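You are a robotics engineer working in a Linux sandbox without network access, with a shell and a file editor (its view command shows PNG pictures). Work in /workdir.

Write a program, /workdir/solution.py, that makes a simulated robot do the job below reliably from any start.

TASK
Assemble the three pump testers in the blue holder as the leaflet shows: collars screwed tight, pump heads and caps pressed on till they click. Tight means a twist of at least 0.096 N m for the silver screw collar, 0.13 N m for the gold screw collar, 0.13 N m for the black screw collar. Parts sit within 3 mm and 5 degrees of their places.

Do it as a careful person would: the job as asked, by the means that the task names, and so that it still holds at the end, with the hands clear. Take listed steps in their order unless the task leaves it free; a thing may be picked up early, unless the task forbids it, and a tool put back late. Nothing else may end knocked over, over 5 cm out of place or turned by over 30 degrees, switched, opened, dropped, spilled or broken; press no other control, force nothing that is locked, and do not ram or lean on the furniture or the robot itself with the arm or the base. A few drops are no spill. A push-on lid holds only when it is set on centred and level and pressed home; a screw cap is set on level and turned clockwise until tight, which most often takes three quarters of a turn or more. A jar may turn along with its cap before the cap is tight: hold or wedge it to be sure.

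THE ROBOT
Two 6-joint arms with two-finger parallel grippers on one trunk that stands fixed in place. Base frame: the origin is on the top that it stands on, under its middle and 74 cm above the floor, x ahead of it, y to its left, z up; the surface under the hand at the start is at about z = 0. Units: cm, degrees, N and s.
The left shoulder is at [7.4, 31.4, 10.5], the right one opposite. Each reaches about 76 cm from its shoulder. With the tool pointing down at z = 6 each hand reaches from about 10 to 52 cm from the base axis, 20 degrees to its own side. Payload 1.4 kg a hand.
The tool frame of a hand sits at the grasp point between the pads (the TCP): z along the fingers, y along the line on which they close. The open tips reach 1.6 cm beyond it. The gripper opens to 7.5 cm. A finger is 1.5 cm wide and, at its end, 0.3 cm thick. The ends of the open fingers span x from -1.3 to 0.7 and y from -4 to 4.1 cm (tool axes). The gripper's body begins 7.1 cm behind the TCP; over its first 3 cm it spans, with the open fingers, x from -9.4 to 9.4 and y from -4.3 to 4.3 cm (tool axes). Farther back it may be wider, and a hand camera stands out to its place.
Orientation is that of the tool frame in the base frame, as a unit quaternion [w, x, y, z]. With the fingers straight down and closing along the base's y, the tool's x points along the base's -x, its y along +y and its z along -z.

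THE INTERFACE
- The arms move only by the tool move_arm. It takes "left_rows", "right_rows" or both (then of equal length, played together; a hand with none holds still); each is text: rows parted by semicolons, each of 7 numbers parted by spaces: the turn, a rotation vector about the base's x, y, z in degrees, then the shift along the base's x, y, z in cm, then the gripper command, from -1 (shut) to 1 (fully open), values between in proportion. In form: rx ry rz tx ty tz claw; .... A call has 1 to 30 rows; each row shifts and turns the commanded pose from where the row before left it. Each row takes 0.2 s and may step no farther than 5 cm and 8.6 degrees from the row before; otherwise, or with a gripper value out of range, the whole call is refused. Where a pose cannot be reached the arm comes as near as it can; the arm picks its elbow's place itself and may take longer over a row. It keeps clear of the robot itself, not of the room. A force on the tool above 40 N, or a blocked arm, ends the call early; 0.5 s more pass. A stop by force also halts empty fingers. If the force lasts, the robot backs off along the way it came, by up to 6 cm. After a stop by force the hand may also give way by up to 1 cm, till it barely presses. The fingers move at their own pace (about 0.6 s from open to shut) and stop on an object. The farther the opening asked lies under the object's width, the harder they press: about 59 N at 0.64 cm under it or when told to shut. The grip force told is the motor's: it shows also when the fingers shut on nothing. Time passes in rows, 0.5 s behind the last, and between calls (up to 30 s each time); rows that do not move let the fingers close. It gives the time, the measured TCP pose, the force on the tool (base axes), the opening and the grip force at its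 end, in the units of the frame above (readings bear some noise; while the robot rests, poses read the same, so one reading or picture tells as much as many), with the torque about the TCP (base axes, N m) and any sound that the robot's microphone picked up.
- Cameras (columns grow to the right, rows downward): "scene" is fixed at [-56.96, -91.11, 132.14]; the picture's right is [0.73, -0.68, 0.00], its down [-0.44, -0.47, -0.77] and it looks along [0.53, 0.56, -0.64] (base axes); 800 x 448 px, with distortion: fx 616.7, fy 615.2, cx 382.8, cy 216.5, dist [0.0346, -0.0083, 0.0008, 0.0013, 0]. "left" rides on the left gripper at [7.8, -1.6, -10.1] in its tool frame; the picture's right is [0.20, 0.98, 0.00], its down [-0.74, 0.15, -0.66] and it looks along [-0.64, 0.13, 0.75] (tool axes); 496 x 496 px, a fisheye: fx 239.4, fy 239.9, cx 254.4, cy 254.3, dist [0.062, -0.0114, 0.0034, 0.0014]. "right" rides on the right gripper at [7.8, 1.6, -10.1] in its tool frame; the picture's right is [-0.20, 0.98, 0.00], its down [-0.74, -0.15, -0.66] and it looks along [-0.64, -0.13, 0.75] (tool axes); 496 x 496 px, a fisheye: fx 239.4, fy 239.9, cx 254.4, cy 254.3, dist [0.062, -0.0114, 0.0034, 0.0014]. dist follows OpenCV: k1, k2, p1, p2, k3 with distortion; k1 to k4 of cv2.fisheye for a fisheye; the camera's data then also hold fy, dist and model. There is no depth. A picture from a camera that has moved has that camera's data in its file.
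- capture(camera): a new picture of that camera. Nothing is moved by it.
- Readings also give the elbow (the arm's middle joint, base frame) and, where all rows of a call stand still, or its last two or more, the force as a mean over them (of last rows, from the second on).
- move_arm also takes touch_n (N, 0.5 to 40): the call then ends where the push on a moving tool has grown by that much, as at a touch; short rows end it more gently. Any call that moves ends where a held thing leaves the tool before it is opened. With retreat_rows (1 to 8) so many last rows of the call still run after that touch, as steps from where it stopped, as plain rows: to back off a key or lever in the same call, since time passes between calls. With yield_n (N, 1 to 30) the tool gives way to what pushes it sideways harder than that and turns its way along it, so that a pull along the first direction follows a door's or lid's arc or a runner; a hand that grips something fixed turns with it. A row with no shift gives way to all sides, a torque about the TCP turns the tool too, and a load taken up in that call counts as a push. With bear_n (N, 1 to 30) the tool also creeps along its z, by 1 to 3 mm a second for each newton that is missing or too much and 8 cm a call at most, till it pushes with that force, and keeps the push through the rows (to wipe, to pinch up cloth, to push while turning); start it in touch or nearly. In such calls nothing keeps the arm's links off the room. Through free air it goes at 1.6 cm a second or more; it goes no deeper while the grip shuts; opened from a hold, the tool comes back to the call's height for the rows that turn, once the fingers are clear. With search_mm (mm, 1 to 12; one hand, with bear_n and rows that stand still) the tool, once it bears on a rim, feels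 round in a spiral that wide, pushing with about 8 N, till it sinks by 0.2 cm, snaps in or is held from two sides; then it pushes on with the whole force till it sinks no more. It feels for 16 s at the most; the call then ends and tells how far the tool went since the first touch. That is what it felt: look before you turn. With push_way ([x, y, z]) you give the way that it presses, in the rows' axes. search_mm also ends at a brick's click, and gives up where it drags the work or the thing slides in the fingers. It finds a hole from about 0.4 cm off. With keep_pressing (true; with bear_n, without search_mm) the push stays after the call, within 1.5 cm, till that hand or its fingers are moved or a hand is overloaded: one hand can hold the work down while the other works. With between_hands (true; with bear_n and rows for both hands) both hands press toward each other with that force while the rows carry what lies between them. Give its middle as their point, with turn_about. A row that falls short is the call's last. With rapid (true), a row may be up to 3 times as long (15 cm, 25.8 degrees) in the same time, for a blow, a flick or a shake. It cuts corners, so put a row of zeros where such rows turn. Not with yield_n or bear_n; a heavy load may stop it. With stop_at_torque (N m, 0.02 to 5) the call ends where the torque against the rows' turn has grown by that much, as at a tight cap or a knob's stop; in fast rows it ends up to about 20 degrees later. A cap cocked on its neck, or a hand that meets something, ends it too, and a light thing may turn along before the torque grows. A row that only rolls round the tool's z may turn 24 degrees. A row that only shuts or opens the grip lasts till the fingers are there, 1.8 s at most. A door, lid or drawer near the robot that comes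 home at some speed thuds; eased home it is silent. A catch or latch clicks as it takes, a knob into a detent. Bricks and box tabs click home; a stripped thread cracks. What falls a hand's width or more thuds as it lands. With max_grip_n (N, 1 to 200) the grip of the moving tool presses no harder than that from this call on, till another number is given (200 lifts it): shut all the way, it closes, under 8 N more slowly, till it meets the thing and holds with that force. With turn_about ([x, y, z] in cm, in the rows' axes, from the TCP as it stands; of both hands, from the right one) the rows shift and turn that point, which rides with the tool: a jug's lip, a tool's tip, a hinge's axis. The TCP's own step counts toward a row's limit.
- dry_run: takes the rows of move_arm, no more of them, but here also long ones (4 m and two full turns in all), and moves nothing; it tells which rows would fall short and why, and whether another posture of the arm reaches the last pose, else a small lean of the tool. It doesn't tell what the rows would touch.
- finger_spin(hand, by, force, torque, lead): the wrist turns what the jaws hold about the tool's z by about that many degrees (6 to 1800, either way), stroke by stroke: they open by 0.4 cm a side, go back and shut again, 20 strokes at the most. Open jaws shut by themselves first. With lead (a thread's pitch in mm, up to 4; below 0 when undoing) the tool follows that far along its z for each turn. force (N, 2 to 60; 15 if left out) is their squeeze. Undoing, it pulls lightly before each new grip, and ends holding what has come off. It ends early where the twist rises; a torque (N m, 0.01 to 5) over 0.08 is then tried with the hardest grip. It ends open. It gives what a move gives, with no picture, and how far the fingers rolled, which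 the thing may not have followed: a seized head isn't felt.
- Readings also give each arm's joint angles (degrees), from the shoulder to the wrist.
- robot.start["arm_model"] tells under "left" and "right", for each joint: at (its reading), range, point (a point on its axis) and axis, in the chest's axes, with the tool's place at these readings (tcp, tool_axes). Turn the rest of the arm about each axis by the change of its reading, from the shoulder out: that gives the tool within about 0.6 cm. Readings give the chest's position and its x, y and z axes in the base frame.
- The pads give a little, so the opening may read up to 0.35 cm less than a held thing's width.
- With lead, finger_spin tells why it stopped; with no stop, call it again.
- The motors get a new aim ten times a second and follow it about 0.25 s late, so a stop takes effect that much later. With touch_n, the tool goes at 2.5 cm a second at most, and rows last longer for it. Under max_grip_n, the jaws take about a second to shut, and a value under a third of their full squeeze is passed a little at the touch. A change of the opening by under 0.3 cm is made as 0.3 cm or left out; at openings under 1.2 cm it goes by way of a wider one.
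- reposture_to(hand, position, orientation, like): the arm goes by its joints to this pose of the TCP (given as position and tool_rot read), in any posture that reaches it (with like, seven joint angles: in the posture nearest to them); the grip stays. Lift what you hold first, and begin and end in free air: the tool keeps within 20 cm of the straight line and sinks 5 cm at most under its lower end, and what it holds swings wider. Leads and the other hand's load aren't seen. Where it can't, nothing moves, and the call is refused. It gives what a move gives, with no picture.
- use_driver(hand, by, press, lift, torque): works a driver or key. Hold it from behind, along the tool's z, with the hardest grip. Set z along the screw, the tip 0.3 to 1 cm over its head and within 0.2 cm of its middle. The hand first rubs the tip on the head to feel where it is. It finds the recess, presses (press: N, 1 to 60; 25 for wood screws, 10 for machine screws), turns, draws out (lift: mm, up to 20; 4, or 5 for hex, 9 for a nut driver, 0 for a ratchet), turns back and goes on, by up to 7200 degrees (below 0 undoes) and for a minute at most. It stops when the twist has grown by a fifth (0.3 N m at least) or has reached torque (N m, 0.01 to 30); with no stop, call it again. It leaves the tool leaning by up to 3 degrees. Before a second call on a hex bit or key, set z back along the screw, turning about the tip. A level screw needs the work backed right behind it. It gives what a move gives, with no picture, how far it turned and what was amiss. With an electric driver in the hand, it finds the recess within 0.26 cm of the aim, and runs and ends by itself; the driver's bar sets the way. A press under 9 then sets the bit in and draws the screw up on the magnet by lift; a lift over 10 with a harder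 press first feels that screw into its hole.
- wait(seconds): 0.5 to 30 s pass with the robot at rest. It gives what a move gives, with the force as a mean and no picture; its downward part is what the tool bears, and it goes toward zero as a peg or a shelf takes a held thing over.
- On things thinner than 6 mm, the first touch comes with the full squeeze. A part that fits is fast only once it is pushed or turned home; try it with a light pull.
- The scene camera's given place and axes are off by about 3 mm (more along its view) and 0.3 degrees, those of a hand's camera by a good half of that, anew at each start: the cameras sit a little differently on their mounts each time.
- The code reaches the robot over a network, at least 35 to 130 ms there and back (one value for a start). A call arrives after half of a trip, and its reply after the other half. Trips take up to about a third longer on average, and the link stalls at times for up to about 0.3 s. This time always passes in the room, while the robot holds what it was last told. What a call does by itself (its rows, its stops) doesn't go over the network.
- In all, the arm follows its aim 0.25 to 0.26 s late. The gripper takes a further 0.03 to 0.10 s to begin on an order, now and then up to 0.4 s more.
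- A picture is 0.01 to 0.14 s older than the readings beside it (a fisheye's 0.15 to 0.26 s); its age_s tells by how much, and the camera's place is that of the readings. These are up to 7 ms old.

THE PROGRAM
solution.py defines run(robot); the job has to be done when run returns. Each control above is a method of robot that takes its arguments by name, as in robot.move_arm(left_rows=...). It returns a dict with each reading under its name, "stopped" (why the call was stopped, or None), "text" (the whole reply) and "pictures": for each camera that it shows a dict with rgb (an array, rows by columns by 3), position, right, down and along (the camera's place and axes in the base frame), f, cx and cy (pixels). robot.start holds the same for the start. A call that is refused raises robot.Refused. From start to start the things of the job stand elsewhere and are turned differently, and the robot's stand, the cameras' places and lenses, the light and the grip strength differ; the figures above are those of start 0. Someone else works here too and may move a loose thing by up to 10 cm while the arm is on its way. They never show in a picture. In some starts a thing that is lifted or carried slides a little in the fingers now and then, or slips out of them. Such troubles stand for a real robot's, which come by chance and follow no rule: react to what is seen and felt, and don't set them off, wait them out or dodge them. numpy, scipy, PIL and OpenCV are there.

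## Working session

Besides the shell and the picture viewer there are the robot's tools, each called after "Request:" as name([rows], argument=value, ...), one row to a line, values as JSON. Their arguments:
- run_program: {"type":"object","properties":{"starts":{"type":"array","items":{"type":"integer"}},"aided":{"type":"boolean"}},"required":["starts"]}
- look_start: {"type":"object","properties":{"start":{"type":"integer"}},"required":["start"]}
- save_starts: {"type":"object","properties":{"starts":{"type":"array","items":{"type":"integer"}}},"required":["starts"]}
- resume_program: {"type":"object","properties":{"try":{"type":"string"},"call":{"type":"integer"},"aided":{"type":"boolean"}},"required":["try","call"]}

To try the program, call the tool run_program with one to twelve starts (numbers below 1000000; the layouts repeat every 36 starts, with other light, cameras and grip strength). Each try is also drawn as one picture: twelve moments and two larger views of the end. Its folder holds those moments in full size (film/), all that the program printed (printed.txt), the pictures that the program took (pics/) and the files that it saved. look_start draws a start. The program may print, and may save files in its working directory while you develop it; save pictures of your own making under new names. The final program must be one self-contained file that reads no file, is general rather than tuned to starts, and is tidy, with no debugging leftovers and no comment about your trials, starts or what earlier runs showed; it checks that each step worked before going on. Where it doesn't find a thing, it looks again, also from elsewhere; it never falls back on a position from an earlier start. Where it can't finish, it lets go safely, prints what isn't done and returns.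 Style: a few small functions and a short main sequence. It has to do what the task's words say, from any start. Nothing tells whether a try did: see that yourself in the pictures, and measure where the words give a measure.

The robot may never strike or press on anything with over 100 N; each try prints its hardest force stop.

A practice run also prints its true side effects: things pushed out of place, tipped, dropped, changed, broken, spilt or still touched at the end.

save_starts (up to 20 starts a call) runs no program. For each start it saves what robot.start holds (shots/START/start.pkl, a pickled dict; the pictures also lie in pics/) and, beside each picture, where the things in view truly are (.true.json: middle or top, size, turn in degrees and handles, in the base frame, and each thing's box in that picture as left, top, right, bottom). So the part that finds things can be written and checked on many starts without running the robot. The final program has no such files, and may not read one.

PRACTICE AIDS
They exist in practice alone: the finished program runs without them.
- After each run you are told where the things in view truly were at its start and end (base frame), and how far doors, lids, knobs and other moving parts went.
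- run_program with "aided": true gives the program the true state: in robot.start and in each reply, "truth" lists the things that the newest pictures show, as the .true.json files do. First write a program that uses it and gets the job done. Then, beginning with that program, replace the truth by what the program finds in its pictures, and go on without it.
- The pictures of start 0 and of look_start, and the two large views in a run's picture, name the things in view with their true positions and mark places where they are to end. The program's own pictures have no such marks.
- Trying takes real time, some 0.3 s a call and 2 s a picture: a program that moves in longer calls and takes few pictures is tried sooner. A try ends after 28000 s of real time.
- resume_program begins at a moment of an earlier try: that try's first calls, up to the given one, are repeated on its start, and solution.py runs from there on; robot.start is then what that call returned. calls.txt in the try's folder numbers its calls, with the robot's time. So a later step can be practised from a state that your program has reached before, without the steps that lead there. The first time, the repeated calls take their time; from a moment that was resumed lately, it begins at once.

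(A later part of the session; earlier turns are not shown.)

```bash
cd /workdir && cat src/g_skills.py
```

```text
# ---------------------------------------------------------------- taking a part

SQUEEZE = {"bottle": 35, "pump": 45, "collar": 55, "head": 55, "cap": 15}
FLANGED = ("pump", "collar")
SLIDES = grid(np.arange(-8, 9) * 0.075, (-0.08, 0, 0.08), np.arange(-38, 15) * 0.075)  # along the pads, across them, up
SLIDE_PROOF = {"bottle": 0.13, "pump": 0.08, "collar": 0.1, "cap": 0.13}  # how much better a slide has to fit a picture


def locate(cell, part, view):
    """Corrects a part's place from a close picture; tells whether the picture shows it."""
    hiding = cell.furniture() + cell.part_solids([part])
    reach = 1.5 if part.on_table else 0.7
    ranges, steps = [reach * MOTIONS[0], reach * MOTIONS[1]], [25, 25]
    if part.kind == "bottle" or abs(part.R[2, 2]) < 0.5:
        ranges, steps = ranges + [(4 if part.kind in SMALL else 20) * DEG * MOTIONS[5]], steps + [9]
    seen, score = fit(part, view, ranges, steps, hiding)
    if score + 0.45 * paint_fit(seen, view, hiding if part.on_table else ()) < 0.36:
        return False
    part.go(seen)
    orient(cell, part, [view])
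    return True


def hover(cell, part, move, height):
    """Takes the open fingers over a part; gives the tool's pose for the grasp."""
    p, R = tool_pose(part, move.grasp, move.spin, move.pitch)
    cell.tried.append((str(part), move.arm, p, R))
    move.arm.opening = move.grasp.width + PLAY
    cell.go(move.arm, p + height * UP, R)
    return p, R


def approach(cell, part, move):
    """Brings the open fingers round a part; gives the picture from just above, and whether it showed the part."""
    arm, height = move.arm, min(part.rise, 5)
    planned = hover(cell, part, move, height)
    view = arm.look()
    if not (seen := locate(cell, part, view)) and part.on_table:
        raise part.lost("is not where it was")
    p, R = tool_pose(part, move.grasp, move.spin, move.pitch)
    if norm(p - planned[0]) > 1.2 or norm(log(R @ planned[1].T)) > 15 * DEG:
        raise Trouble(f"the {part} lies otherwise than thought")
    arm.settle(p + height * UP, R, 0.3, 2)
    if norm(arm.miss(p + height * UP, R)[:3]) > 1.05:
        raise Trouble(f"the hand does not line up over the {part}")
    arm.settle(p, R, 0.12, 5)
    if norm(arm.miss(p, R)[:3] / vec(0.45, 0.45, 0.8)) > 1:
        raise part.eludes("is not reached by the fingers")
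    return view, seen


def measure_hold(cell, arm, part, before):
    """Sees how a part sits in the fingers; the picture from before the grasp helps to tell the depth."""
    view = arm.look()
    p, R = arm.pose()
    level, across = unit(np.cross(UP, R[:, 1])), R[:, 1]
    centred = part.moved(sideways(across * ((p - part.middle) @ across)))
    seen, score = fit(centred, view, [sideways(0.45 * level), sideways(0.12 * across)], (13, 3), cell.furniture())
    seen = seen if score > 0.12 else centred
    along = (seen.p - centred.p) @ level
    slopes = [ray @ level / ray[2] for ray in p + R @ GRIP - [before.t, view.t]]
    best, up = np.linalg.lstsq([[1, -slopes[0]], [1, -slopes[1]], [0, 0.75]], [0, along, 0], rcond=None)[0]
    part.go(seen.moved(sideways((best - along) * level + up * UP)))
    arm.hold(part)


def pick(cell, part, move):
    """Grips a part and lifts it clear."""
    arm, rise = move.arm, part.rise
    view, seen = approach(cell, part, move)
    across = tool_pose(part, move.grasp, move.spin, move.pitch)[1][:, 1]
    arm.grip(0, SQUEEZE[part.kind])
    if part.kind in FLANGED and part.R[2, 2] > 0.9 and not (part.engaged or move.grasp.roll) and arm.width > move.grasp.width:
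        arm.grip(move.grasp.width + PLAY)  # they are on its flange, so it stands higher up the line of sight than thought
        part.go(part.moved(sideways(0.4 * (view.t - part.p) / (view.t - part.p)[2])))
        arm.settle(*tool_pose(part, move.grasp, move.spin, move.pitch), 0.12, 3)
        arm.grip(0, SQUEEZE[part.kind])
    on_flange = part.engaged or move.grasp.roll or part.kind == "collar" and part.R[2, 2] < 0.9
    if not -0.5 < arm.width - move.grasp.width < (0.45 if on_flange else 0.2):
        raise part.eludes("is not held by the fingers") if seen else part.lost("is gone", fell=True)
    if not part.engaged:
        part.go(part.moved(np.r_[0, 0, 0, np.cross(across, arm.pose()[1][:, 1])]))
        measure_hold(cell, arm, part, view)
        arm.lift(rise)


def has_slid(cell, arm, refit=False):
    """Sees whether the part has slid or swung in the fingers, and notes it if so. They hide too much of a head."""
    if (part := arm.part).kind == "head":
        return False
    view, (p, R), hiding = arm.look(), arm.pose(), cell.part_solids([part])
    shifts = SLIDES @ [unit(np.cross(UP, R[:, 1])), R[:, 1], UP]
    scores = edge_fit(part, view, shifts @ MOTIONS[:3], hiding) - 0.1 * np.minimum(norm(shifts), 1) ** 2
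    seen, gain = part.moved(sideways(shifts[scores.argmax()])), scores.max() - scores[norm(shifts) < 0.25].max()
    slid = gain > SLIDE_PROOF[part.kind] and (part.kind != "bottle" or norm(seen.p - part.p) > 0.45)
    if scores.max() < 0.2:
        tilts = np.arange(-50, 51, 2.5)[:, None] * DEG * R[:, 1]
        swings = np.c_[(exp(tilts) - np.eye(3)) @ (part.middle - p - R @ GRIP), tilts]
        swings = np.vstack([swings + z * MOTIONS[2] for z in np.arange(-1.2, 0.7, 0.1)])
        if (scores := edge_fit(part, view, swings, hiding)).max() > 0.3:
            seen, slid = part.moved(swings[scores.argmax()]), True
    if slid or refit and scores.max() > 0.2:
        part.go(seen)
        arm.hold(part)
    return slid


# ---------------------------------------------------------------- seating a part

REST = {"bottle": 0, "pump": 0, "collar": 0.6, "head": 0.1, "cap": 0.1}  # above its seat, before it is fastened
OVERHANG = {"bottle": 0.08, "collar": -0.08, "head": 0.07, "cap": 0.22}  # toward the camera, beyond where it seems to be
OFFSETS = 0.04 * grid(range(-30, 31), range(-20, 21)).reshape(61, 41, 2)  # of a seat from where it is seen: along, across
FIRM_SQUEEZE = 36
SCREWING_SQUEEZE = 21  # the fingers slip before the thread can come to harm


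def as_seen(cell, view, part):
    """A part that is fixed to the holder, moved to where a picture shows the holder to be."""
    nudge, edges = fit_holder(cell, view, np.repeat([0.3 * DEG, 0.2], 3))
    Rc, t = nudged(view, nudge * (len(edges) > 25))
    return Part(part.kind, part.tester, view.t + view.R @ Rc.T @ (part.p - t), part.R)


def stack_lean(cell, view, goal, seen):
    """How the parts below a goal lean in their pocket: the shift for each cm above the holder."""
    leans = grid(*[np.linspace(-4, 4, 33) * DEG] * 2, [0])
    turns, pivot = np.cross(UP, leans), seen.p + (HOLDER_TOP - goal.p[2]) * UP
    scores = -0.02 * (norm(leans) / (2 * DEG)) ** 2
    for part in cell.parts:
        if part.tester is goal.tester and part.done:
            shifted = part.placed(seen.p - goal.p, np.eye(3))
            motions = np.c_[np.cross(turns, shifted.middle - pivot), turns]
            scores += edge_fit(shifted, view, motions, cell.furniture() + cell.part_solids([part]))
    return leans[scores.argmax()]


def carry(cell, arm, goal):
    """Takes the held part over a goal; gives the goal, spun to suit the hold."""
    for _ in range(3):
        score, spun = placing(cell, arm, goal)
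        if score <= 0:
            raise Trouble(f"no room to put the {goal} down as it is held")
        cell.go(arm, *arm.bringing(spun, goal.rise))
        if not has_slid(cell, arm, refit=goal.kind == "bottle"):
            return spun
    raise Trouble(f"the {goal} does not stay still in the fingers")


def height_over(arm, goal):
    return (arm.part.p - goal.p)[2]


def lower(arm, goal, floor, steps=(0.6,)):
    """Lowers the held part over a goal till it rests on something or gets to a floor; gives its height."""
    for step in steps:
        height, before = height_over(arm, goal), np.inf
        while floor < height < before - 0.25:
            arm.line(*arm.bringing(goal, max(height - step, floor - step / 2)), 0.25, 0, FADE[4:])
            height, before = height_over(arm, goal), height
    return height


def hand_axes(arm, goal):
    """The level directions, over a goal, toward the hand's camera and along the line on which the fingers close."""
    closing = arm.bringing(goal)[1][:, 1]
    return np.array([np.cross(UP, closing), closing])


def beside(arm, goal, along, across):
    return goal.moved(sideways(vec(along, across) @ hand_axes(arm, goal)))


def room_over(cell, arm, goal, height):
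    p, R = arm.bringing(goal, height)
    return hold_room(cell, arm, goal, p[None], R[None], arm.width, 0.5)[0]


def touch_down(cell, arm, goal):
    """Sets the held part on the ledge beside the opening; gives by how much it lands higher than thought."""
    (aside, height), errors = goal.ledge(), []
    way = max((1, -1), key=lambda way: room_over(cell, arm, beside(arm, goal, 0, way * aside), height))
    for more in (0, 0.35, -0.35):
        spot = beside(arm, goal, 0, way * (aside + more))
        arm.settle(*arm.bringing(spot, height + 0.9), 0.15, 3)
        errors.append(lower(arm, spot, height - 1, (0.6, 1)) - height)
        arm.line(*arm.bringing(spot, height + max(errors[-1], 0) + 0.6), fade=[0])
        if errors[-1] > -0.5:
            break
    return max(errors) * (abs(max(errors)) < 1)


def gauge(cell, arm, goal):
    """The goal as it is seen from close by and felt. An error in height shows one along the line of sight."""
    height, axes = goal.ledge()[1], hand_axes(arm, goal)
    arm.settle(*arm.bringing(goal, height + 0.9), 0.3, 2)
    view = arm.look()
    seen = as_seen(cell, view, goal)
    lean = axes @ stack_lean(cell, view, goal, seen) * (goal.p[2] + height - HOLDER_TOP)
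    seen = beside(arm, seen, *lean * vec(0.45, 1.15))
    error, ray = touch_down(cell, arm, seen), view.t - arm.part.p
    along = 0.75 * np.clip(ray @ axes[0] / max(ray[2], 1), -0.8, 0.8) * np.clip(error, -0.6, 0.6)
    seen = beside(arm, seen.moved(sideways(error * UP)), along - OVERHANG[goal.kind], 0.07 * (goal.kind == "collar"))
    arm.line(*arm.bringing(seen, height + 0.6), fade=[0])
    return seen


def peck(arm, goal, gate, drop):
    """Lowers the held part gently from just above an edge; gives how far it gets past."""
    arm.settle(*arm.bringing(goal, gate + 0.25 + min(drop, 2) / 3), 0.1, 2)
    return gate - lower(arm, goal, gate - 0.7 * drop)


def coax(arm, goal, gate, drop):
    """Bears lightly on a part that sticks, and nudges it about; gives the last aim, and how far it is past the edge."""
    for nudge in (0, 0), (0.17, 0), (-0.17, 0), (0, 0.17), (0, -0.17):
        aim = beside(arm, goal, *nudge)
        arm.line(*arm.bringing(aim, height_over(arm, goal) - 0.4), 0.25, 2.5, FADE[4:])
        if (depth := gate - height_over(arm, goal) - 0.08) > drop / 2:
            break
    return aim, depth


def offset(arm, goal):
    return hand_axes(arm, goal) @ (arm.part.p - goal.p)


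def passing(at, play):
    """For each offset that a seat may have, the chance that a part gets past its edge at a given offset."""
    return 0.9 / (1 + (norm(OFFSETS - at) / play) ** 4)


def feel_in(cell, arm, goal, belief, gate, drop, play):
    """Gets the held part past an edge; gives the goal as it was felt, or None.

    Each try goes where the seat is likeliest to be, and its outcome updates the belief about the seat's offset.
    """
    stalls, drift = [0.0], np.zeros(2)
    for k in range(18):
        spot = OFFSETS.reshape(-1, 2)[cv2.GaussianBlur(belief, (0, 0), 15 * play).argmax()]
        aim, usual = beside(arm, goal, *spot - drift), np.median(stalls)
        stalls.append(depth := peck(arm, aim, gate, drop))
        at = offset(arm, goal)
        outcome, drift = (1 - passing(at, play)) * (1 - 0.7 * passing(spot, play)), np.clip(drift + 0.4 * (at - spot), -0.3, 0.3)
        if abs(depth) <= drop / 2 and not -0.2 < depth - usual < 0.12 and goal.kind != "pump":
            outcome = 0.5 + passing(at, 1.5 * play) if depth > usual and k else outcome
            aim, depth = coax(arm, aim, gate, drop)
        if goal.kind != "collar" and (depth > drop / 2 or k % 4 == 1) and has_slid(cell, arm) or depth < -drop / 2:
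            break
        belief *= passing(offset(arm, goal), play) if depth > drop / 2 else outcome
        if depth > drop / 2:
            return aim
        arm.line(*arm.bringing(aim, gate + 0.25 + min(drop, 2) / 3), fade=[0])
    return None


def goes_in(cell, arm, goal):
    """Lowers the held part into its seat; tells whether it has come to rest there."""
    rest, seen = REST[goal.kind], gauge(cell, arm, goal) if goal.kind != "pump" else None
    belief = (1 + norm(OFFSETS / vec(0.33 if goal.kind == "cap" else 0.24, 0.2)) ** 2) ** -2.0
    for gate in goal.gates():
        if goal.kind == "pump":
            arm.settle(*arm.bringing(goal, gate[0] + 0.9), 0.3, 2)
            seen = as_seen(cell, arm.look(), goal)
        if not (felt := feel_in(cell, arm, seen, belief, *gate)):
            return False
    if lower(arm, felt, rest - 0.8) > rest + 0.45:
        arm.line(*arm.bringing(felt, rest), 0.5, 8)
    return (-0.09 if goal.kind == "head" else -0.6) < height_over(arm, felt) - rest < 0.9  # a head sinks deeper beside its stem


def insert(cell, arm, goal):
    """Takes the held part to a seat and puts it in, starting afresh from above if it does not go."""
    for _ in range(4 if goal.kind == "pump" else 2):
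        spun = carry(cell, arm, goal)
        cell.tried.append((str(goal), arm, *arm.bringing(spun)))
        arm.grip(0, max(SQUEEZE[goal.kind], FIRM_SQUEEZE))
        if goes_in(cell, arm, spun):
            return
        arm.lift(goal.rise - height_over(arm, goal))
    raise Trouble(f"the {goal} does not go in")


def press(arm, part):
    """Pushes the gripped part down harder and harder, as far as the posture allows, till it clicks."""
    arm.grip(0, max(SQUEEZE[part.kind], FIRM_SQUEEZE))
    (p, R), most = arm.pose(), arm.strength(arm.joints()[None], arm.width)[0]
    for force in PRESSES:
        if arm.clicked or force > most or norm(arm.force) > 36 or arm.push(vec(*p[:2], arm.pose()[0][2]), R, force):
            break
    if not arm.clicked:
        raise Trouble(f"the {part} does not click")


def stroke(arm, axis, p, R, start, end, twist):
    """Turns the gripped collar clockwise; gives the angle reached, and whether the collar withstands the twist."""
    angle, width, firm, wary = start, arm.width, 0, 0
    while angle > end + DEG and firm < 3 and arm.width > width - 0.3:
        ahead = max(angle - (4 if wary else 20) * DEG, end)
        arm.orbit(axis, p, R, angle, ahead, 2.5)
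        angle, lag = ahead, (arm.aim - arm.motors - arm.bias)[5] * STIFFNESS[5]
        wary = 6 if min(lag, arm.moment[2]) > 0.17 else max(wary - 1, 0)
        firm += min(lag, arm.moment[2]) > twist
    return angle, firm >= 2


def screw(cell, arm, collar):
    """Turns the gripped collar, stroke by stroke, till it is tight; a stop that comes early is tried again."""
    (p, R), axis, width = arm.pose(), collar.p, collar.tester.collar
    angles = np.arange(-240, 241, 5) * DEG
    T = turn(2, angles)
    blocked = angles[hold_room(cell, arm, collar, axis + T @ (p - axis), T @ R, width, 0.6) < 0.4]
    last, first = blocked[blocked < 0].max() + 5 * DEG, blocked[blocked > 0].min() - 5 * DEG
    start, stops, limit = 0.0, 0, collar.turned + 1300 * DEG
    while collar.turned < limit and first - last > 30 * DEG:
        arm.grip(0, SCREWING_SQUEEZE + np.clip(collar.turned - 14.5, 0, 6))
        if not -0.5 < arm.width - width < 0.45:
            raise Trouble(f"the fingers do not hold the {collar}")
        end, tight = stroke(arm, axis, p, R, start, last, 0.1 + 1.4 * collar.tester.twist)
        sunk = 0.3 / (2 * np.pi) * np.diff(np.minimum(collar.turned + vec(0, start - end), 4 * np.pi))[0]
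        collar.turned, p, stops = collar.turned + start - end, p - sunk * UP, tight * (stops + 1)
        if stops > (0 if collar.turned > 650 * DEG else 2):
            return
        arm.push(*arm.pose(), 0)
        arm.grip(width + PLAY)
        arm.orbit(axis, p, R, end, start := first)
        arm.settle(axis + turn(2, first) @ (p - axis), turn(2, first) @ R, 0.12, 3)
    collar.turned = 0.0
    raise Trouble(f"the {collar} does not get tight")


def release(arm, height):
    """Eases off, opens the fingers (wider if the arm may drift) and draws them up."""
    p, R = arm.pose()
    arm.push(p, R, 0)
    arm.grip(min(max(arm.width, 1) + PLAY * (2.5 if arm.adrift else 1), FULL_OPENING))
    if arm.adrift:
        arm.regain()
        arm.line(p, R)
    arm.lift(height)


def shows(cell, part, arm=None, tries=4):
    """Whether a part shows at its place in the holder or the rack, if need be from other sides."""
    for k in range(tries):
        if k or arm is None:
            move = direct_move(cell, part)
            hover(cell, part, move, min(part.rise, 4))
            arm = move.arm
        view = arm.look()
        ranges, hiding = [0.6 * MOTIONS[2], sideways(0.2 * view.R[:, 0])], cell.furniture() + cell.part_solids([part])
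        seen, score = fit(as_seen(cell, view, part), view, ranges, (13, 5), hiding)
        if score > 0.26 and score + 0.45 * paint_fit(seen, view) > 0.37:
            return True
    return False


def seat(cell, arm, part):
    """Brings the gripped part to its seat and fastens it there."""
    goal, arm.clicked = part.seated(cell), False
    if not part.engaged:
        insert(cell, arm, goal)
    arm.part, part.engaged = None, True
    if part.kind == "collar":
        screw(cell, arm, part)
    elif part.kind in PRESSED:
        press(arm, part)
    part.go(goal)
    part.done, cell.leeway = True, LEEWAY
    release(arm, min(part.rise, 4))
    if part.kind not in PRESSED and not shows(cell, part, arm):
        raise part.lost("does not show at its seat", fell=True)


def set_down(cell, arm, spot):
    """Stands or lays the held part on the table, or hangs a pump back in its rack."""
    part = arm.part
    if spot.on_table:
        spot = carry(cell, arm, spot)
        arm.settle(*arm.bringing(spot, 0.6), 0.15, 3)
        lower(arm, spot, -1.5)
        spot = spot.over(part.middle)
    else:
        insert(cell, arm, spot)
    release(arm, 4)
    part.go(spot)
    if part.kind in SMALL and part.fell and not examine(cell, part):
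        raise part.lost("has rolled away", fell=True)
```

```bash
cd /workdir && cat src/h_main.py
```

```text
# ---------------------------------------------------------------- the job

def explore(cell):
    """Calibrates both arms on the holder, then finds the leaflet and the parts."""
    find_holder(cell)
    for arm in cell.arms:
        calibrate_arm(cell, arm)
        survey(cell, arm, table_points(cell, arm), cell.views)
    for view in cell.views:
        edges = fit_holder(cell, view, np.repeat([0.5 * DEG, 0.3], 3))[1]
        view.edges = edges if len(edges) > 100 else []
    calibrate(cell, matching_rays(cell.views))
    find_fixtures(cell)
    for part in cell.parts:
        if part.kind == "pump":
            part.go(part.racked(cell))
    find_parts(cell, [part for part in cell.parts if part.p is None], cell.views)
    cell.unknown_height, cell.views = 0, []


def fell_home(cell, part):
    """Whether a part that slipped out over its seat, or over the rack, has dropped in there."""
    seat = part.seated(cell)
    for home in [seat] + [part.racked(cell)] * (part.kind == "pump"):
        if norm((part.missed[0] - home.p)[:2]) < 2 and part.missed[0][2] > home.middle[2] + 0.35:
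            part.go(home)
            if shows(cell, part, tries=2):
                part.engaged = home is seat
                return True
            part.p = None
    return False


def look_round(cell, centre, radius, views):
    """Adds to the views till they show the table round a point."""
    for arm in sorted(cell.arms, key=lambda arm: arm.is_parked):
        points = table_points(cell, arm)
        points = points[norm((points - centre)[:, :2]) < radius]
        if len(points) > 8:
            survey(cell, arm, points, views)


def find_bottle(cell, bottle, views):
    """Gives a pose to a bottle, however it has come to lie, if its paint shows in the pictures."""
    spots = [spot for height in (2, 5) for spot in painted_spots(cell, bottle, views, cell.furniture(), height)[:2]]
    guess, score = max((tumbled(cell, bottle, spot, views) for spot in spots), key=lambda found: found[1], default=(None, 0))
    if score > 0.6:
        for arm in sorted(cell.arms, key=lambda arm: abs(arm.shoulder[1] - guess.p[1])):
            survey(cell, arm, guess.middle + grid(*[(-3, 0, 3)] * 2, (0, 2)), views)
        guess, score = tumbled(cell, bottle, guess.middle, views)
    if score > 0.92:
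        bottle.go(guess)
        orient(cell, bottle, views)


def follow_knocks(cell, fallen, views):
    """Looks for the loose parts round a fallen one that the pictures no longer show at their places."""
    for part in cell.parts:
        if part is not fallen and part.p is not None and part.on_table and norm(part.middle - fallen.middle) < 22:
            hiding, before = cell.furniture() + cell.part_solids([part]), part.placed(np.zeros(3), np.eye(3))
            if len(near := best_views(views, part.middle, hiding, 3)) > 1 and weigh(part, near, 0.75, hiding)[1] < 0.33:
                part.lost("is knocked away", fell=True)
                if part.kind != "bottle":
                    find_parts(cell, [part], views, True, 0.45)
                    part.go(before if part.p is None else part)
                if part.kind in SMALL and not examine(cell, part):
                    part.p = None


def search(cell, part):
    """Looks for a lost part, first round where it was and then all over the table."""
    cell.unknown_height = part.tester.height + 0.4 if part.kind == "bottle" else 4
    views, (centre, doubt) = [], (part.missed[0], 0) if part.missed else (UP, 200)
    for radius, enough in (13, 0.36), (25, 0.36), (200, 0.36), (200, 0.27):
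        look_round(cell, centre, radius + doubt, views)
        upset = part.fell or radius > 13
        if part.kind == "bottle":
            find_bottle(cell, part, views)
        else:
            find_parts(cell, [part], views, upset, enough)
        if part.p is not None:
            height, cell.unknown_height = cell.unknown_height, 0
            if part.kind == "bottle":
                return follow_knocks(cell, part, views)
            if examine(cell, part) if part.kind in SMALL and upset else hold_scores(cell, part).max() > 0:
                return
            part.missed += (part.middle,)
            part.p, cell.unknown_height = None, height
    raise Hopeless(f"the {part} is not to be found")


def resting_place(cell, arm, part):
    """Where to put down a held part: a pump in its rack, others on the table; at any slant if there is no other way."""
    usual = [part.racked(cell)] if part.kind == "pump" else free_spots(cell, part, part.next_stances())
    for spots in usual, free_spots(cell, part, turn(1, np.arange(0, 181, 15) * DEG), 90):
        scores = [placing(cell, arm, spot)[0] for spot in spots]
        if max(scores) > 0:
            break
        part.fell = True
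    return spots[np.argmax(scores)]


def back_off(cell):
    """After a trouble: lifts the working hand clear, and puts down what it holds."""
    for arm in cell.arms:
        if arm.is_parked:
            continue
        if not arm.part and arm.opening == 0:
            release(arm, 4.5)
        else:
            arm.lift(arm.part.seated(cell).rise + 0.5 if arm.part else 4.5)
        if part := arm.part:
            has_slid(cell, arm)
            set_down(cell, arm, resting_place(cell, arm, part))
            if part.fell and part.kind == "bottle":
                raise part.lost("may lie otherwise than thought", fell=True)


def next_move(cell, parts):
    """Makes one carry toward getting the parts of a step seated."""
    while part := next((part for part in cell.parts if part.p is None), None):
        if not (part.fell and part.kind != "bottle" and fell_home(cell, part)):
            search(cell, part)
    for part in parts:
        if part.engaged and not part.done:
            part.go(part.seated(cell).moved(sideways(REST[part.kind] / 2 * UP)))
    early = hemmed_in(cell) if not any(part.done for part in cell.parts) else None
    part, move = early or choose(cell, [part for part in parts if part.fell] or parts)
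    pick(cell, part, move)
    if move.goal.on_table:
        set_down(cell, move.arm, move.goal)
    else:
        seat(cell, move.arm, part)


def assemble(cell):
    """Works through the leaflet's steps, and tries again where something goes wrong."""
    troubled = False
    for _ in range(45):
        if not (left := [part for part in cell.parts if not part.done]):
            return
        try:
            if troubled:
                back_off(cell)
            troubled = False
            next_move(cell, [part for part in left if part.kind == left[0].kind])
        except Trouble as trouble:
            print(f"Trying again: {trouble}.")
            troubled = True
    raise Hopeless("too many tries")


def wind_up(cell):
    """Puts down what is still held, and parks both arms."""
    for _ in range(3):
        try:
            back_off(cell)
            for arm in cell.arms:
                cell.park(arm)
            return
        except Trouble as trouble:
            print(f"While clearing the hands: {trouble}.")


def run(robot):
    cell = Cell(robot)
    cell.parts = [Part(kind, tester) for kind in KINDS for tester in TESTERS]
    try:
        explore(cell)
        assemble(cell)
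    except (Trouble, Hopeless) as trouble:
        print(f"Stopping: {trouble}.")
    wind_up(cell)
    left = [str(part) for part in cell.parts if not part.done]
    print("Not done: " + ", ".join(left) if left else "All three testers are assembled.")
```

```bash
cd /workdir && cat src/c_cell.py; sed -n 1,32p src/b_arm.py
```

```text
# ---------------------------------------------------------------- the work station

@dataclass(frozen=True)
class Tester:
    """Sizes of the parts of one tester, and where its pocket and its pump are."""
    bottle: str
    colour: str
    pump: str
    pocket_y: float
    rack_y: float
    width: float
    height: float
    pump_length: float
    neck: float
    collar: float
    head: float
    twist: float


TESTERS = (Tester("serum", "silver", "short", 8.5, 25, 3.0, 8.2, 9.9, 1.8, 2.45, 1.5, 0.096),
           Tester("foundation", "gold", "medium", 0.0, 37, 3.5, 9.2, 10.9, 2.1, 2.75, 1.65, 0.13),
           Tester("cleanser", "black", "long", -8.5, 31, 4.2, 10.6, 12.3, 2.4, 3.05, 1.8, 0.13))

# The holder's frame lies on the table under its middle pocket; the pump rack is bolted beside it.
HOLDER_TOP, POCKET_FLOOR, RACK_X, RACK_TOP = 3.2, 0.6, 6.4, 10.7
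HOLDER_FACE = (-4.83, 3.61, -13.02, 13.02)
HOLDER_MARKS = np.vstack([outline(rectangle(*HOLDER_FACE, HOLDER_TOP), (14, 40, 14, 40))] + [
    outline(rectangle(-s, s, t.pocket_y - s, t.pocket_y + s, HOLDER_TOP), [7] * 4, -1)
    for t in TESTERS for s in [t.width / 2 + 0.04]])
HOLDER_CORNERS = grid(HOLDER_FACE[:2], HOLDER_FACE[2:], (POCKET_FLOOR, HOLDER_TOP))
LEAN = turn(1, 30 * DEG)
LEAFLET = [Solid(vec(7.6, 0, 13.2), vec(0.3, 21, 15.3), 0, LEAN), box((0, -21, 0), (19.3, 21, 0.4)),
           box((9, -13, 0), (17, 13, 14))]
STATION = [box((-4.87, -13, 0), (3.66, 13, HOLDER_TOP)), box((-4.87, -15.3, 0), (3.66, 15.3, 0.3)),
           box((-3.6, -14.9, 0), (2.4, 14.9, 0.8)), box((4.3, 21.4, 9.5), (8.5, 40.6, RACK_TOP)),
           box((4.4, 21.9, 0), (8.4, 22.8, 10)), box((4.4, 39.2, 0), (8.4, 40.1, 10)),
           box((4.1, 19.7, 0), (8.6, 42.3, 0.3)), box((5.6, 20, 0), (7.2, 42, 0.8)),
           Solid(vec(21.1, 23, 13.2), vec(0.3, 21, 15.3), 0, LEAN.T), box((9.3, 2, 0), (28.6, 44, 0.25))]
STATION += [Solid(vec(16.2, y, 10), vec(1.8, 0.3, 10.6), 0, turn(1, 0.26)) for y in (10.4, 35.6)]
IRONING_BOARD = [box((-10, 60.5, 0), (28, 120, 14.5)), box((-4, 76, 0), (30, 88, 29))]
LEEWAY = 0.25  # by how much a hold may come closer to things than their rough shapes allow
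TABLE_PATCHES = (21, 0, 99), (2, 0, 15), (2, 70, 25), (2, -70, 25)  # near edge, middle and half width


class Cell:
    """What the robot knows: its arms, what stands fixed on the table, and the parts."""

    def __init__(self, robot):
        self.robot = robot
        self.arms = [Arm(robot, name) for name in SIDE]
        self.holder, self.leaflet, self.stand = None, None, np.zeros(3)  # poses (x, y, yaw) on the table
        self.parts, self.views = [], []
        self.tried = []  # rows (part's name, arm, tool's place, tool's axes) of the holds used so far
        self.leeway = LEEWAY
        self.unknown_height = 11  # how high things whose place is not known may stand on the table

    def frame(self, holder=None):
        x, y, yaw = self.holder if holder is None else holder
        return vec(x, y, 0), turn(2, yaw)

    def furniture(self, arm=None):
        """What stands fixed, but for the arm's own column; a leaflet not found yet counts wherever it may be."""
        solids = [solid.moved(*self.frame(self.stand)) for solid in STAND]
        solids += [solid.moved(*self.frame()) for solid in STATION + IRONING_BOARD]
        solids += [post(*other.shoulder[:2], COLUMN, 0.5 if other is arm else 14) for other in self.arms]
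        leaflets = [self.leaflet] if self.leaflet is not None else [vec(34.5, self.holder[1] - y, 0) for y in (20, 29)]
        return solids + [solid.moved(*self.frame(leaflet)) for leaflet in leaflets for solid in LEAFLET]

    def solids(self, arm, without=()):
        """All that an arm has to keep clear of; the other arm counts as parked, and as thicker than it is."""
        other = self.arms[arm is self.arms[0]]
        centres, radii = arm_balls(other.shoulder, parked(other.side)[None], vec(-1, 0, -6, 8)[None])
        balls = [post(*c[:2], r, c[2] + r, c[2] - r) for c, r in zip(centres[0, ::2], radii[::2] + 3)]
        unknown = [box((x, y - w, 0), (70, y + w, self.unknown_height)) for x, y, w in TABLE_PATCHES if self.unknown_height]
        return self.furniture(arm) + unknown + self.part_solids([arm.part, *without]) + balls

    def part_solids(self, without=()):
        return [solid for part in self.parts if part.p is not None and part not in without for solid in part.solids()]

    def go(self, arm, p, R):
        """Parks the other arm and takes this one to a pose."""
        self.park(self.arms[arm is self.arms[0]])
        arm.travel(p, R, self.solids(arm))

    def park(self, arm):
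        if not arm.is_parked:
            arm.travel(*forward(arm.shoulder, parked(arm.side)), self.solids(arm))


def top_view(view, image, xs, ys, z):
    """An image as seen from above on the level plane z; rows go with x and columns with y."""
    return sample(image, view.project(np.stack(np.broadcast_arrays(xs[:, None], ys, z), -1)))


def find_holder(cell):
    """Leans the arms back, which lifts them off the table, and looks round for the holder's blue top."""
    xs, ys = np.arange(10, 50, 0.25), np.arange(-55, 55, 0.25)
    blue = np.zeros((len(xs), len(ys)), np.float32)
    for arm in cell.arms:
        arm.swing(arm.aim - vec(0, 28, 0, 0, 0, 0) * DEG)
    for bearing in (-40, -10, 20):
        for arm in cell.arms:
            arm.swing(vec(bearing * arm.side, -42, 120, 55, 90, 0) * DEG)
            view = arm.look()
            blue = np.maximum(blue, top_view(view, np.float32(blueness(view.rgb) > 0.08), xs, ys, 2.6))
        cover = cv2.blur(blue, (104, 36))
        i, j = np.unravel_index(cv2.GaussianBlur(cover, (0, 0), 3).argmax(), cover.shape)
        if cover[i, j] > 0.6:
            cell.holder = vec(xs[i] + 0.6, ys[j], 0)
            break
    for arm in cell.arms:
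        arm.swing(parked(arm.side))
    if cell.holder is None:
        raise Hopeless("the blue holder is not to be seen")


def in_camera(marks, R, t):
    return (marks - np.array([t, np.zeros(3), np.zeros(3)])) @ R


def nudged(view, x):
    return view.R @ exp(x[:3]), view.t + x[3:]


def fit_blue_patch(cell, view, sigma):
    """Nudges a view's pose till the holder's outline covers the blue patch in the picture."""
    p, R = cell.frame()
    _, labels, stats, middles = cv2.connectedComponentsWithStats(np.uint8(cv2.blur(blueness(view.rgb), (3, 3)) > 0.1))
    if len(stats) < 2:
        return np.zeros(6)
    best = 1 + np.argmax(stats[1:, 4] / (1 + (norm(middles[1:] - view.project(p + 3 * UP)) / 50) ** 2))
    border = max(cv2.findContours(np.uint8(labels == best), cv2.RETR_EXTERNAL, cv2.CHAIN_APPROX_NONE)[0], key=len)
    rays = view.rays(border[::4, 0])

    def outside(x):
        Rc, t = nudged(view, x)
        corners = unit((HOLDER_CORNERS @ R.T + p - t) @ Rc)
        hull = corners[cv2.convexHull(np.float32(corners[:, :2] / corners[:, 2:]), returnPoints=False)[:, 0]]
        sides = unit(np.cross(hull, np.roll(hull, 1, 0)))
        return 120 * (rays @ (sides.T * np.sign(sides @ corners.mean(0)))).min(1)

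    x = np.zeros(6)
    for robust in (20, 5, 1):
        x = solve(outside, x, sigma, np.zeros(6), robust, 5)[0]
    return x


def fit_holder(cell, view, sigma, x=np.zeros(6), reaches=(4, 2.5, 2.5)):
    """Nudges a view's pose onto the edges of the holder's top; gives the nudge and the edge points that fit."""
    p, R = cell.frame()
    marks = HOLDER_MARKS @ R.T + np.array([p, np.zeros(3), np.zeros(3)])
    marks = marks[visible(view, marks[:, 0], cell.part_solids())]
    if len(marks) < 30:
        return x, []
    for reach in reaches:
        at, normal = edge_normals(view, in_camera(marks, *nudged(view, x)))
        colours = profiles(view.rgb, at, normal, reach)
        top = np.median(colours[:, -8:], 1)
        change = norm(colours - top[:, None])
        offset, strength = steepest((change[:, :-6] - change[:, 6:])[:, 5:-5], reach)
        good = (strength > 4) & (blueness(top) > 0.08)
        edges = np.c_[(marks[:, 0] - p) @ R, at + offset[:, None] * normal, normal][good]
        x = solve(lambda x: edge_misses(view, *nudged(view, x), edges, (p, R)) / 0.4,
                  x, sigma, np.zeros(6), reach / 2.5, 3)[0]
    return x, edges[np.abs(edge_misses(view, *nudged(view, x), edges, (p, R))) < 0.6]


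def edge_misses(view, Rc, t, edges, frame):
    """Pixels by which points of a thing miss their edges; rows of `edges` are (point, pixel, normal)."""
    seen = view.lens((edges[:, :3] @ frame[1].T + frame[0] - t) @ Rc)
    return ((seen - edges[:, 3:5]) * edges[:, 5:]).sum(1)


def behind(solids, eye, points):
    """Which points are hidden from an eye by solids."""
    line = points[None] if eye is None else eye + np.linspace(0.1, 0.97, 40)[:, None, None] * (points - eye)
    hidden = np.zeros(len(points), bool)
    for solid in solids:
        hidden |= (solid.distance(line) < 0.15).any(0)
    return hidden


def past_hand(arm, width, X):
    """Which points (in the frame of the arm's camera) are in the picture and not behind the hand."""
    t, M = arm.camera_mount()
    balls = hand_balls(arm.side, width)[len(BOOM):]
    centres = (balls[:, :3] - t) @ M
    apart = np.arccos(np.clip(unit(X) @ unit(centres).T, -1, 1)) - np.arcsin(balls[:, 3] / norm(centres))
    framed = (unit(X)[..., 2] > 0.45) & (np.abs(unit(X)[..., :2]).max(-1) < 0.815)
    return framed & ((apart > 0.015) | (norm(X)[..., None] < norm(centres) - balls[:, 3])).all(-1)


def visible(view, points, hiding):
    return past_hand(view.arm, view.width, (points - view.t) @ view.R) & ~behind(hiding, view.t, points)


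def matching_rays(views):
    """Rows (i, j, ray in view i, ray in view j) for the features that pairs of views share."""
    features, rows = [], [np.zeros((0, 8))]
    for view in views:
        grey = cv2.cvtColor(np.uint8(view.rgb), cv2.COLOR_RGB2GRAY)
        points, looks = cv2.SIFT_create(600, contrastThreshold=0.02).detectAndCompute(grey, None)
        rays = view.rays(np.array([point.pt for point in points]) - 0.25)
        clear = past_hand(view.arm, view.width, 60 * rays)
        features.append((rays[clear], unit(looks[clear])))
    for i, j in combinations(range(len(views)), 2):
        unlike = 1 - features[i][1] @ features[j][1].T
        best, second = np.partition(unlike, 1, 1)[:, :2].T
        a, b = features[i][0], features[j][0][unlike.argmin(1)]
        u, v = a @ views[i].R.T, b @ views[j].R.T
        good = (best < 0.56 * second) & (np.abs(skew(u, v, views[i].t - views[j].t)) < 1.5 * DEG) & ((u * v).sum(1) > 0.7)
        if good.sum() >= 4:
            rows.append(np.c_[np.tile([i, j], (len(a), 1)), a, b][good][:40])
    return np.vstack(rows)


def skew(u, v, baseline):
    """The angle by which rays from two eyes miss each other."""
    a, b = np.cross(unit(baseline), u), np.cross(unit(baseline), v)
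    return (a * v).sum(1) / np.sqrt((a * a + b * b).sum(1) + 1e-9)


def calibrate(cell, matches=np.zeros((0, 8))):
    """Fits both arms' calibrations and the holder's pose to its edges and to matching features."""
    motors = np.array([view.motors for view in cell.views])
    i, j = matches[:, :2].T.astype(int)

    def cameras(x):
        Rc, t = np.zeros((len(motors), 3, 3)), np.zeros((len(motors), 3))
        for arm, calibration in zip(cell.arms, x[3:].reshape(2, -1)):
            own = np.array([view.arm is arm for view in cell.views])
            Rc[own], t[own] = arm.camera(motors[own], calibration)
        return Rc, t

    def misses(x):
        Rc, t = cameras(x)
        u, v = (np.einsum("nij,nj->ni", Rc[k], ray) for k, ray in ((i, matches[:, 2:5]), (j, matches[:, 5:])))
        return np.concatenate([skew(u, v, t[i] - t[j]) / (0.3 * DEG)] + [
            edge_misses(view, Rc[k], t[k], view.edges[::3], cell.frame(x[:3])) / 1.2
            for k, view in enumerate(cell.views) if len(view.edges)])

    x = np.r_[cell.holder, cell.arms[0].calibration, cell.arms[1].calibration]
    sigma = np.r_[2, 2, 0.3 * DEG, CALIBRATION_SIGMA, CALIBRATION_SIGMA]
    for robust in (30, 4, 1):
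        x = solve(misses, x, sigma, np.r_[x[:2], 0, CALIBRATION_MEAN, CALIBRATION_MEAN], robust, 2)[0]
    cell.holder = x[:3]
    for arm, calibration in zip(cell.arms, x[3:].reshape(2, -1)):
        arm.calibration = calibration
    for view, Rc, t in zip(cell.views, *cameras(x)):
        view.R, view.t = Rc, t


def sight_holder(cell, view):
    """Finds the holder's edges in a picture taken from a pose that may be well off."""
    sigma = np.repeat([3 * DEG, 1.2], 3)
    fits = [fit_holder(cell, view, sigma, x, (8, 5, 3, 2.5, 2.5))[1] for x in (np.zeros(6), fit_blue_patch(cell, view, sigma))]
    edges = max(fits, key=len)
    view.edges = edges if len(edges) >= 120 else []
    return len(view.edges) > 0


def poses_all_over(arm):
    """Tool poses at random above the table round an arm."""
    r, bearing, z, yaw, tilt = RANDOM.uniform((14, -1.75, 13, -1.7, -0.1), (60, 1.75, 36, 1.7, 1.2), (40000, 5)).T
    return np.c_[r * np.cos(bearing), r * np.sin(bearing), z] + arm.shoulder * vec(1, 1, 0), attitude(bearing + yaw, tilt)


def poses_near(spot):
    """Tool poses at random just above a spot."""
    x, y, z, yaw, tilt = RANDOM.uniform((-9, -9, 3, 0, -0.8), (9, 9, 10, 2 * np.pi, 0.8), (20000, 5)).T
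    return spot + np.c_[x, y, z], attitude(yaw, tilt)


def viewpoints(cell, arm, p, R, margin, useful):
    """Those tool poses that are free and for which `useful` holds, with the poses of the camera there."""
    t, M = arm.camera_mount()
    poses = p, R, R @ M, p + R @ t
    kept = np.flatnonzero(arm.slack(inverse(arm.shoulder, p, R)) > 3 * DEG)
    kept = kept[useful(poses[2][kept], poses[3][kept])][:1200]
    kept = kept[arm.clearance(inverse(arm.shoulder, p[kept], R[kept]), cell.solids(arm)) > margin] if len(kept) else kept
    return [values[kept] for values in poses]


def calibrate_arm(cell, arm, wanted=6):
    """Looks at the holder from postures as unlike each other as can be."""
    centre, axes = cell.frame()
    corners = HOLDER_CORNERS[1::2] @ axes.T + centre

    def shows_holder(Rc, t):
        rays = unit((corners - t[:, None]) @ Rc)
        return ((rays[..., 2] > 0.58) & (rays[..., 1] < -0.13)).all(1) & (t[:, 2] > 0.5 * norm(t - centre))

    p, R, _, t = viewpoints(cell, arm, *poses_all_over(arm), 3.4, shows_holder)
    distance = norm(t - centre)
    q = inverse(arm.shoulder, p, R) * vec(1, 1, 1, 1, 1, 0.6)
    novelty, seen = np.full(len(q), 1.5), 0
    for _ in range(2 * wanted if len(q) else 0):
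        i = np.argmax(novelty - 0.03 * distance)
        novelty = np.minimum(novelty, norm(q - q[i]))
        cell.go(arm, p[i], R[i])
        cell.views.append(arm.look())
        if sight_holder(cell, cell.views[-1]):
            seen += 1
            calibrate(cell)
        if seen == wanted:
            break
    if seen < 3:
        raise Trouble(f"the {arm.name} camera cannot make out the holder")


def table_points(cell, arm):
    """Points all over the arm's half of the table."""
    points = grid(np.arange(2, 52, 3.0), cell.holder[1] + np.arange(-57, 56, 3.0), [1.0])
    return points[points[:, 1] * arm.side > -4]


def sight(Rc, t, points):
    """How well points show (0 to 1) from poses of a hand's camera, if only the hand is in the way."""
    X = (points - t[:, None]) @ Rc
    rays = unit(X)
    clear = (rays[..., 1] < -0.12) & (rays[..., 2] > 0.52) & (np.abs(rays[..., :2]).max(-1) < 0.8)
    return clear * np.clip((t[:, None, 2] / norm(X) - 0.35) * 3, 0, 1) * np.clip((62 - norm(X)) / 25, 0, 1)


def sight_in(view, points):
    return sight(view.R[None], view.t[None], points)[0]


def survey(cell, arm, points, views):
    """Adds to the views till they show the points well from two sides, as far as the arm can."""
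    fixed = cell.furniture() + cell.part_solids()
    points = points[~behind(fixed, None, points)]
    p, R, Rc, t = viewpoints(cell, arm, *poses_all_over(arm), 2.6, lambda Rc, t: sight(Rc, t, points[::9]).sum(1) > 0.5)
    quality = sight(Rc, t, points)
    for _ in range(8 if len(p) else 0):
        need = np.full(len(points), 2.2)
        for view in views:
            need -= sight_in(view, points) * ~behind(fixed, view.t, points)
        apart = np.min([norm(t - view.t) for view in views], 0, initial=10) / 10
        gain = np.minimum(quality, np.maximum(need, 0)) @ np.maximum(need, 0) * apart
        i = np.argmax(gain)
        if gain[i] < 0.015 * len(points):
            break
        quality[i] = 0
        cell.go(arm, p[i], R[i])
        views.append(arm.look())


def close_ups(cell, spot, wanted=4):
    """Pictures of a spot on the table from close by, from sides as unlike as can be."""
    views = []
    for arm in sorted(cell.arms, key=lambda arm: abs(norm(arm.shoulder - spot) - 28)):
        p, R, _, t = viewpoints(cell, arm, *poses_near(spot), 2.2, lambda Rc, t: sight(Rc, t, spot[None])[:, 0] > 0.6)
        worth = 2 - 0.06 * norm(t - spot) - 9 * behind(cell.furniture(), spot, t)
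        while len(views) < wanted and len(p):
            apart = np.min([np.full(len(p), 1.0)] + [norm(unit(t - spot) - unit(view.t - spot)) for view in views], 0)
            i = np.argmax(gain := apart * worth)
            if gain[i] < 0.4:
                break
            worth[i] = 0
            cell.go(arm, p[i], R[i])
            views.append(arm.look())
    return views


# ---------------------------------------------------------------- one arm

# A calibration holds the joints' zero and scale errors, their sag per N m, the turn and the
# shift of the camera on its mount, and the shift of the shoulder.
CALIBRATION_MEAN = np.r_[np.zeros(12), vec(0.05, 0.2, 0.2, 0.6) * DEG, np.zeros(9)]
CALIBRATION_SIGMA = np.r_[[2.5 * DEG] * 6, 0.002, 0.008, [0.004] * 3, 0.002, vec(0.05, 0.15, 0.3, 0.4) * DEG,
                          [0.2 * DEG] * 3, [0.16] * 3, 0.8, 0.4, 0.5]
FULL_OPENING = 7.5
GRIP = vec(0, 0, 0.9)  # the point between the fingertips that holds a part
STIFFNESS = vec(80, 80, 80, 10, 10, 10)  # N m per radian
LEVERS = vec(36, 34, 30, 20, 20, 13)  # about how many cm the hand moves per radian
SIGNS = grid([1], *[(1, -1)] * 5)
PRESSES = range(6, 43, 3)
FADE = (2.4, 2.05, 1.7, 1.4, 1.15, 0.9, 0.7, 0)  # how a tremor dies away, in units of the friction


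def friction(q):
    """How far friction can keep each joint from its aim."""
    return (vec(0.28, 0.3, 0.3, 0.65, 0.54, 0.43) + 0.065 * np.r_[0, np.abs(gravity(q)[:2]), 0, 0, 0]) * DEG


class Arm:
    """Moves one arm through true tool poses, which its calibration links to the motors' angles."""

    def __init__(self, robot, name):
        self.robot, self.name, self.side = robot, name, SIDE[name]
        self.nominal, self.calibration = vec(6, 30 * self.side, 10.5), CALIBRATION_MEAN.copy()
        self.opening, self.part, self.held, self.held_width = FULL_OPENING, None, None, 0.0
        self.bias, self.doubt, self.clicked, self.adrift = np.zeros(6), 1.0, False, False
        self.read(robot.start)
```

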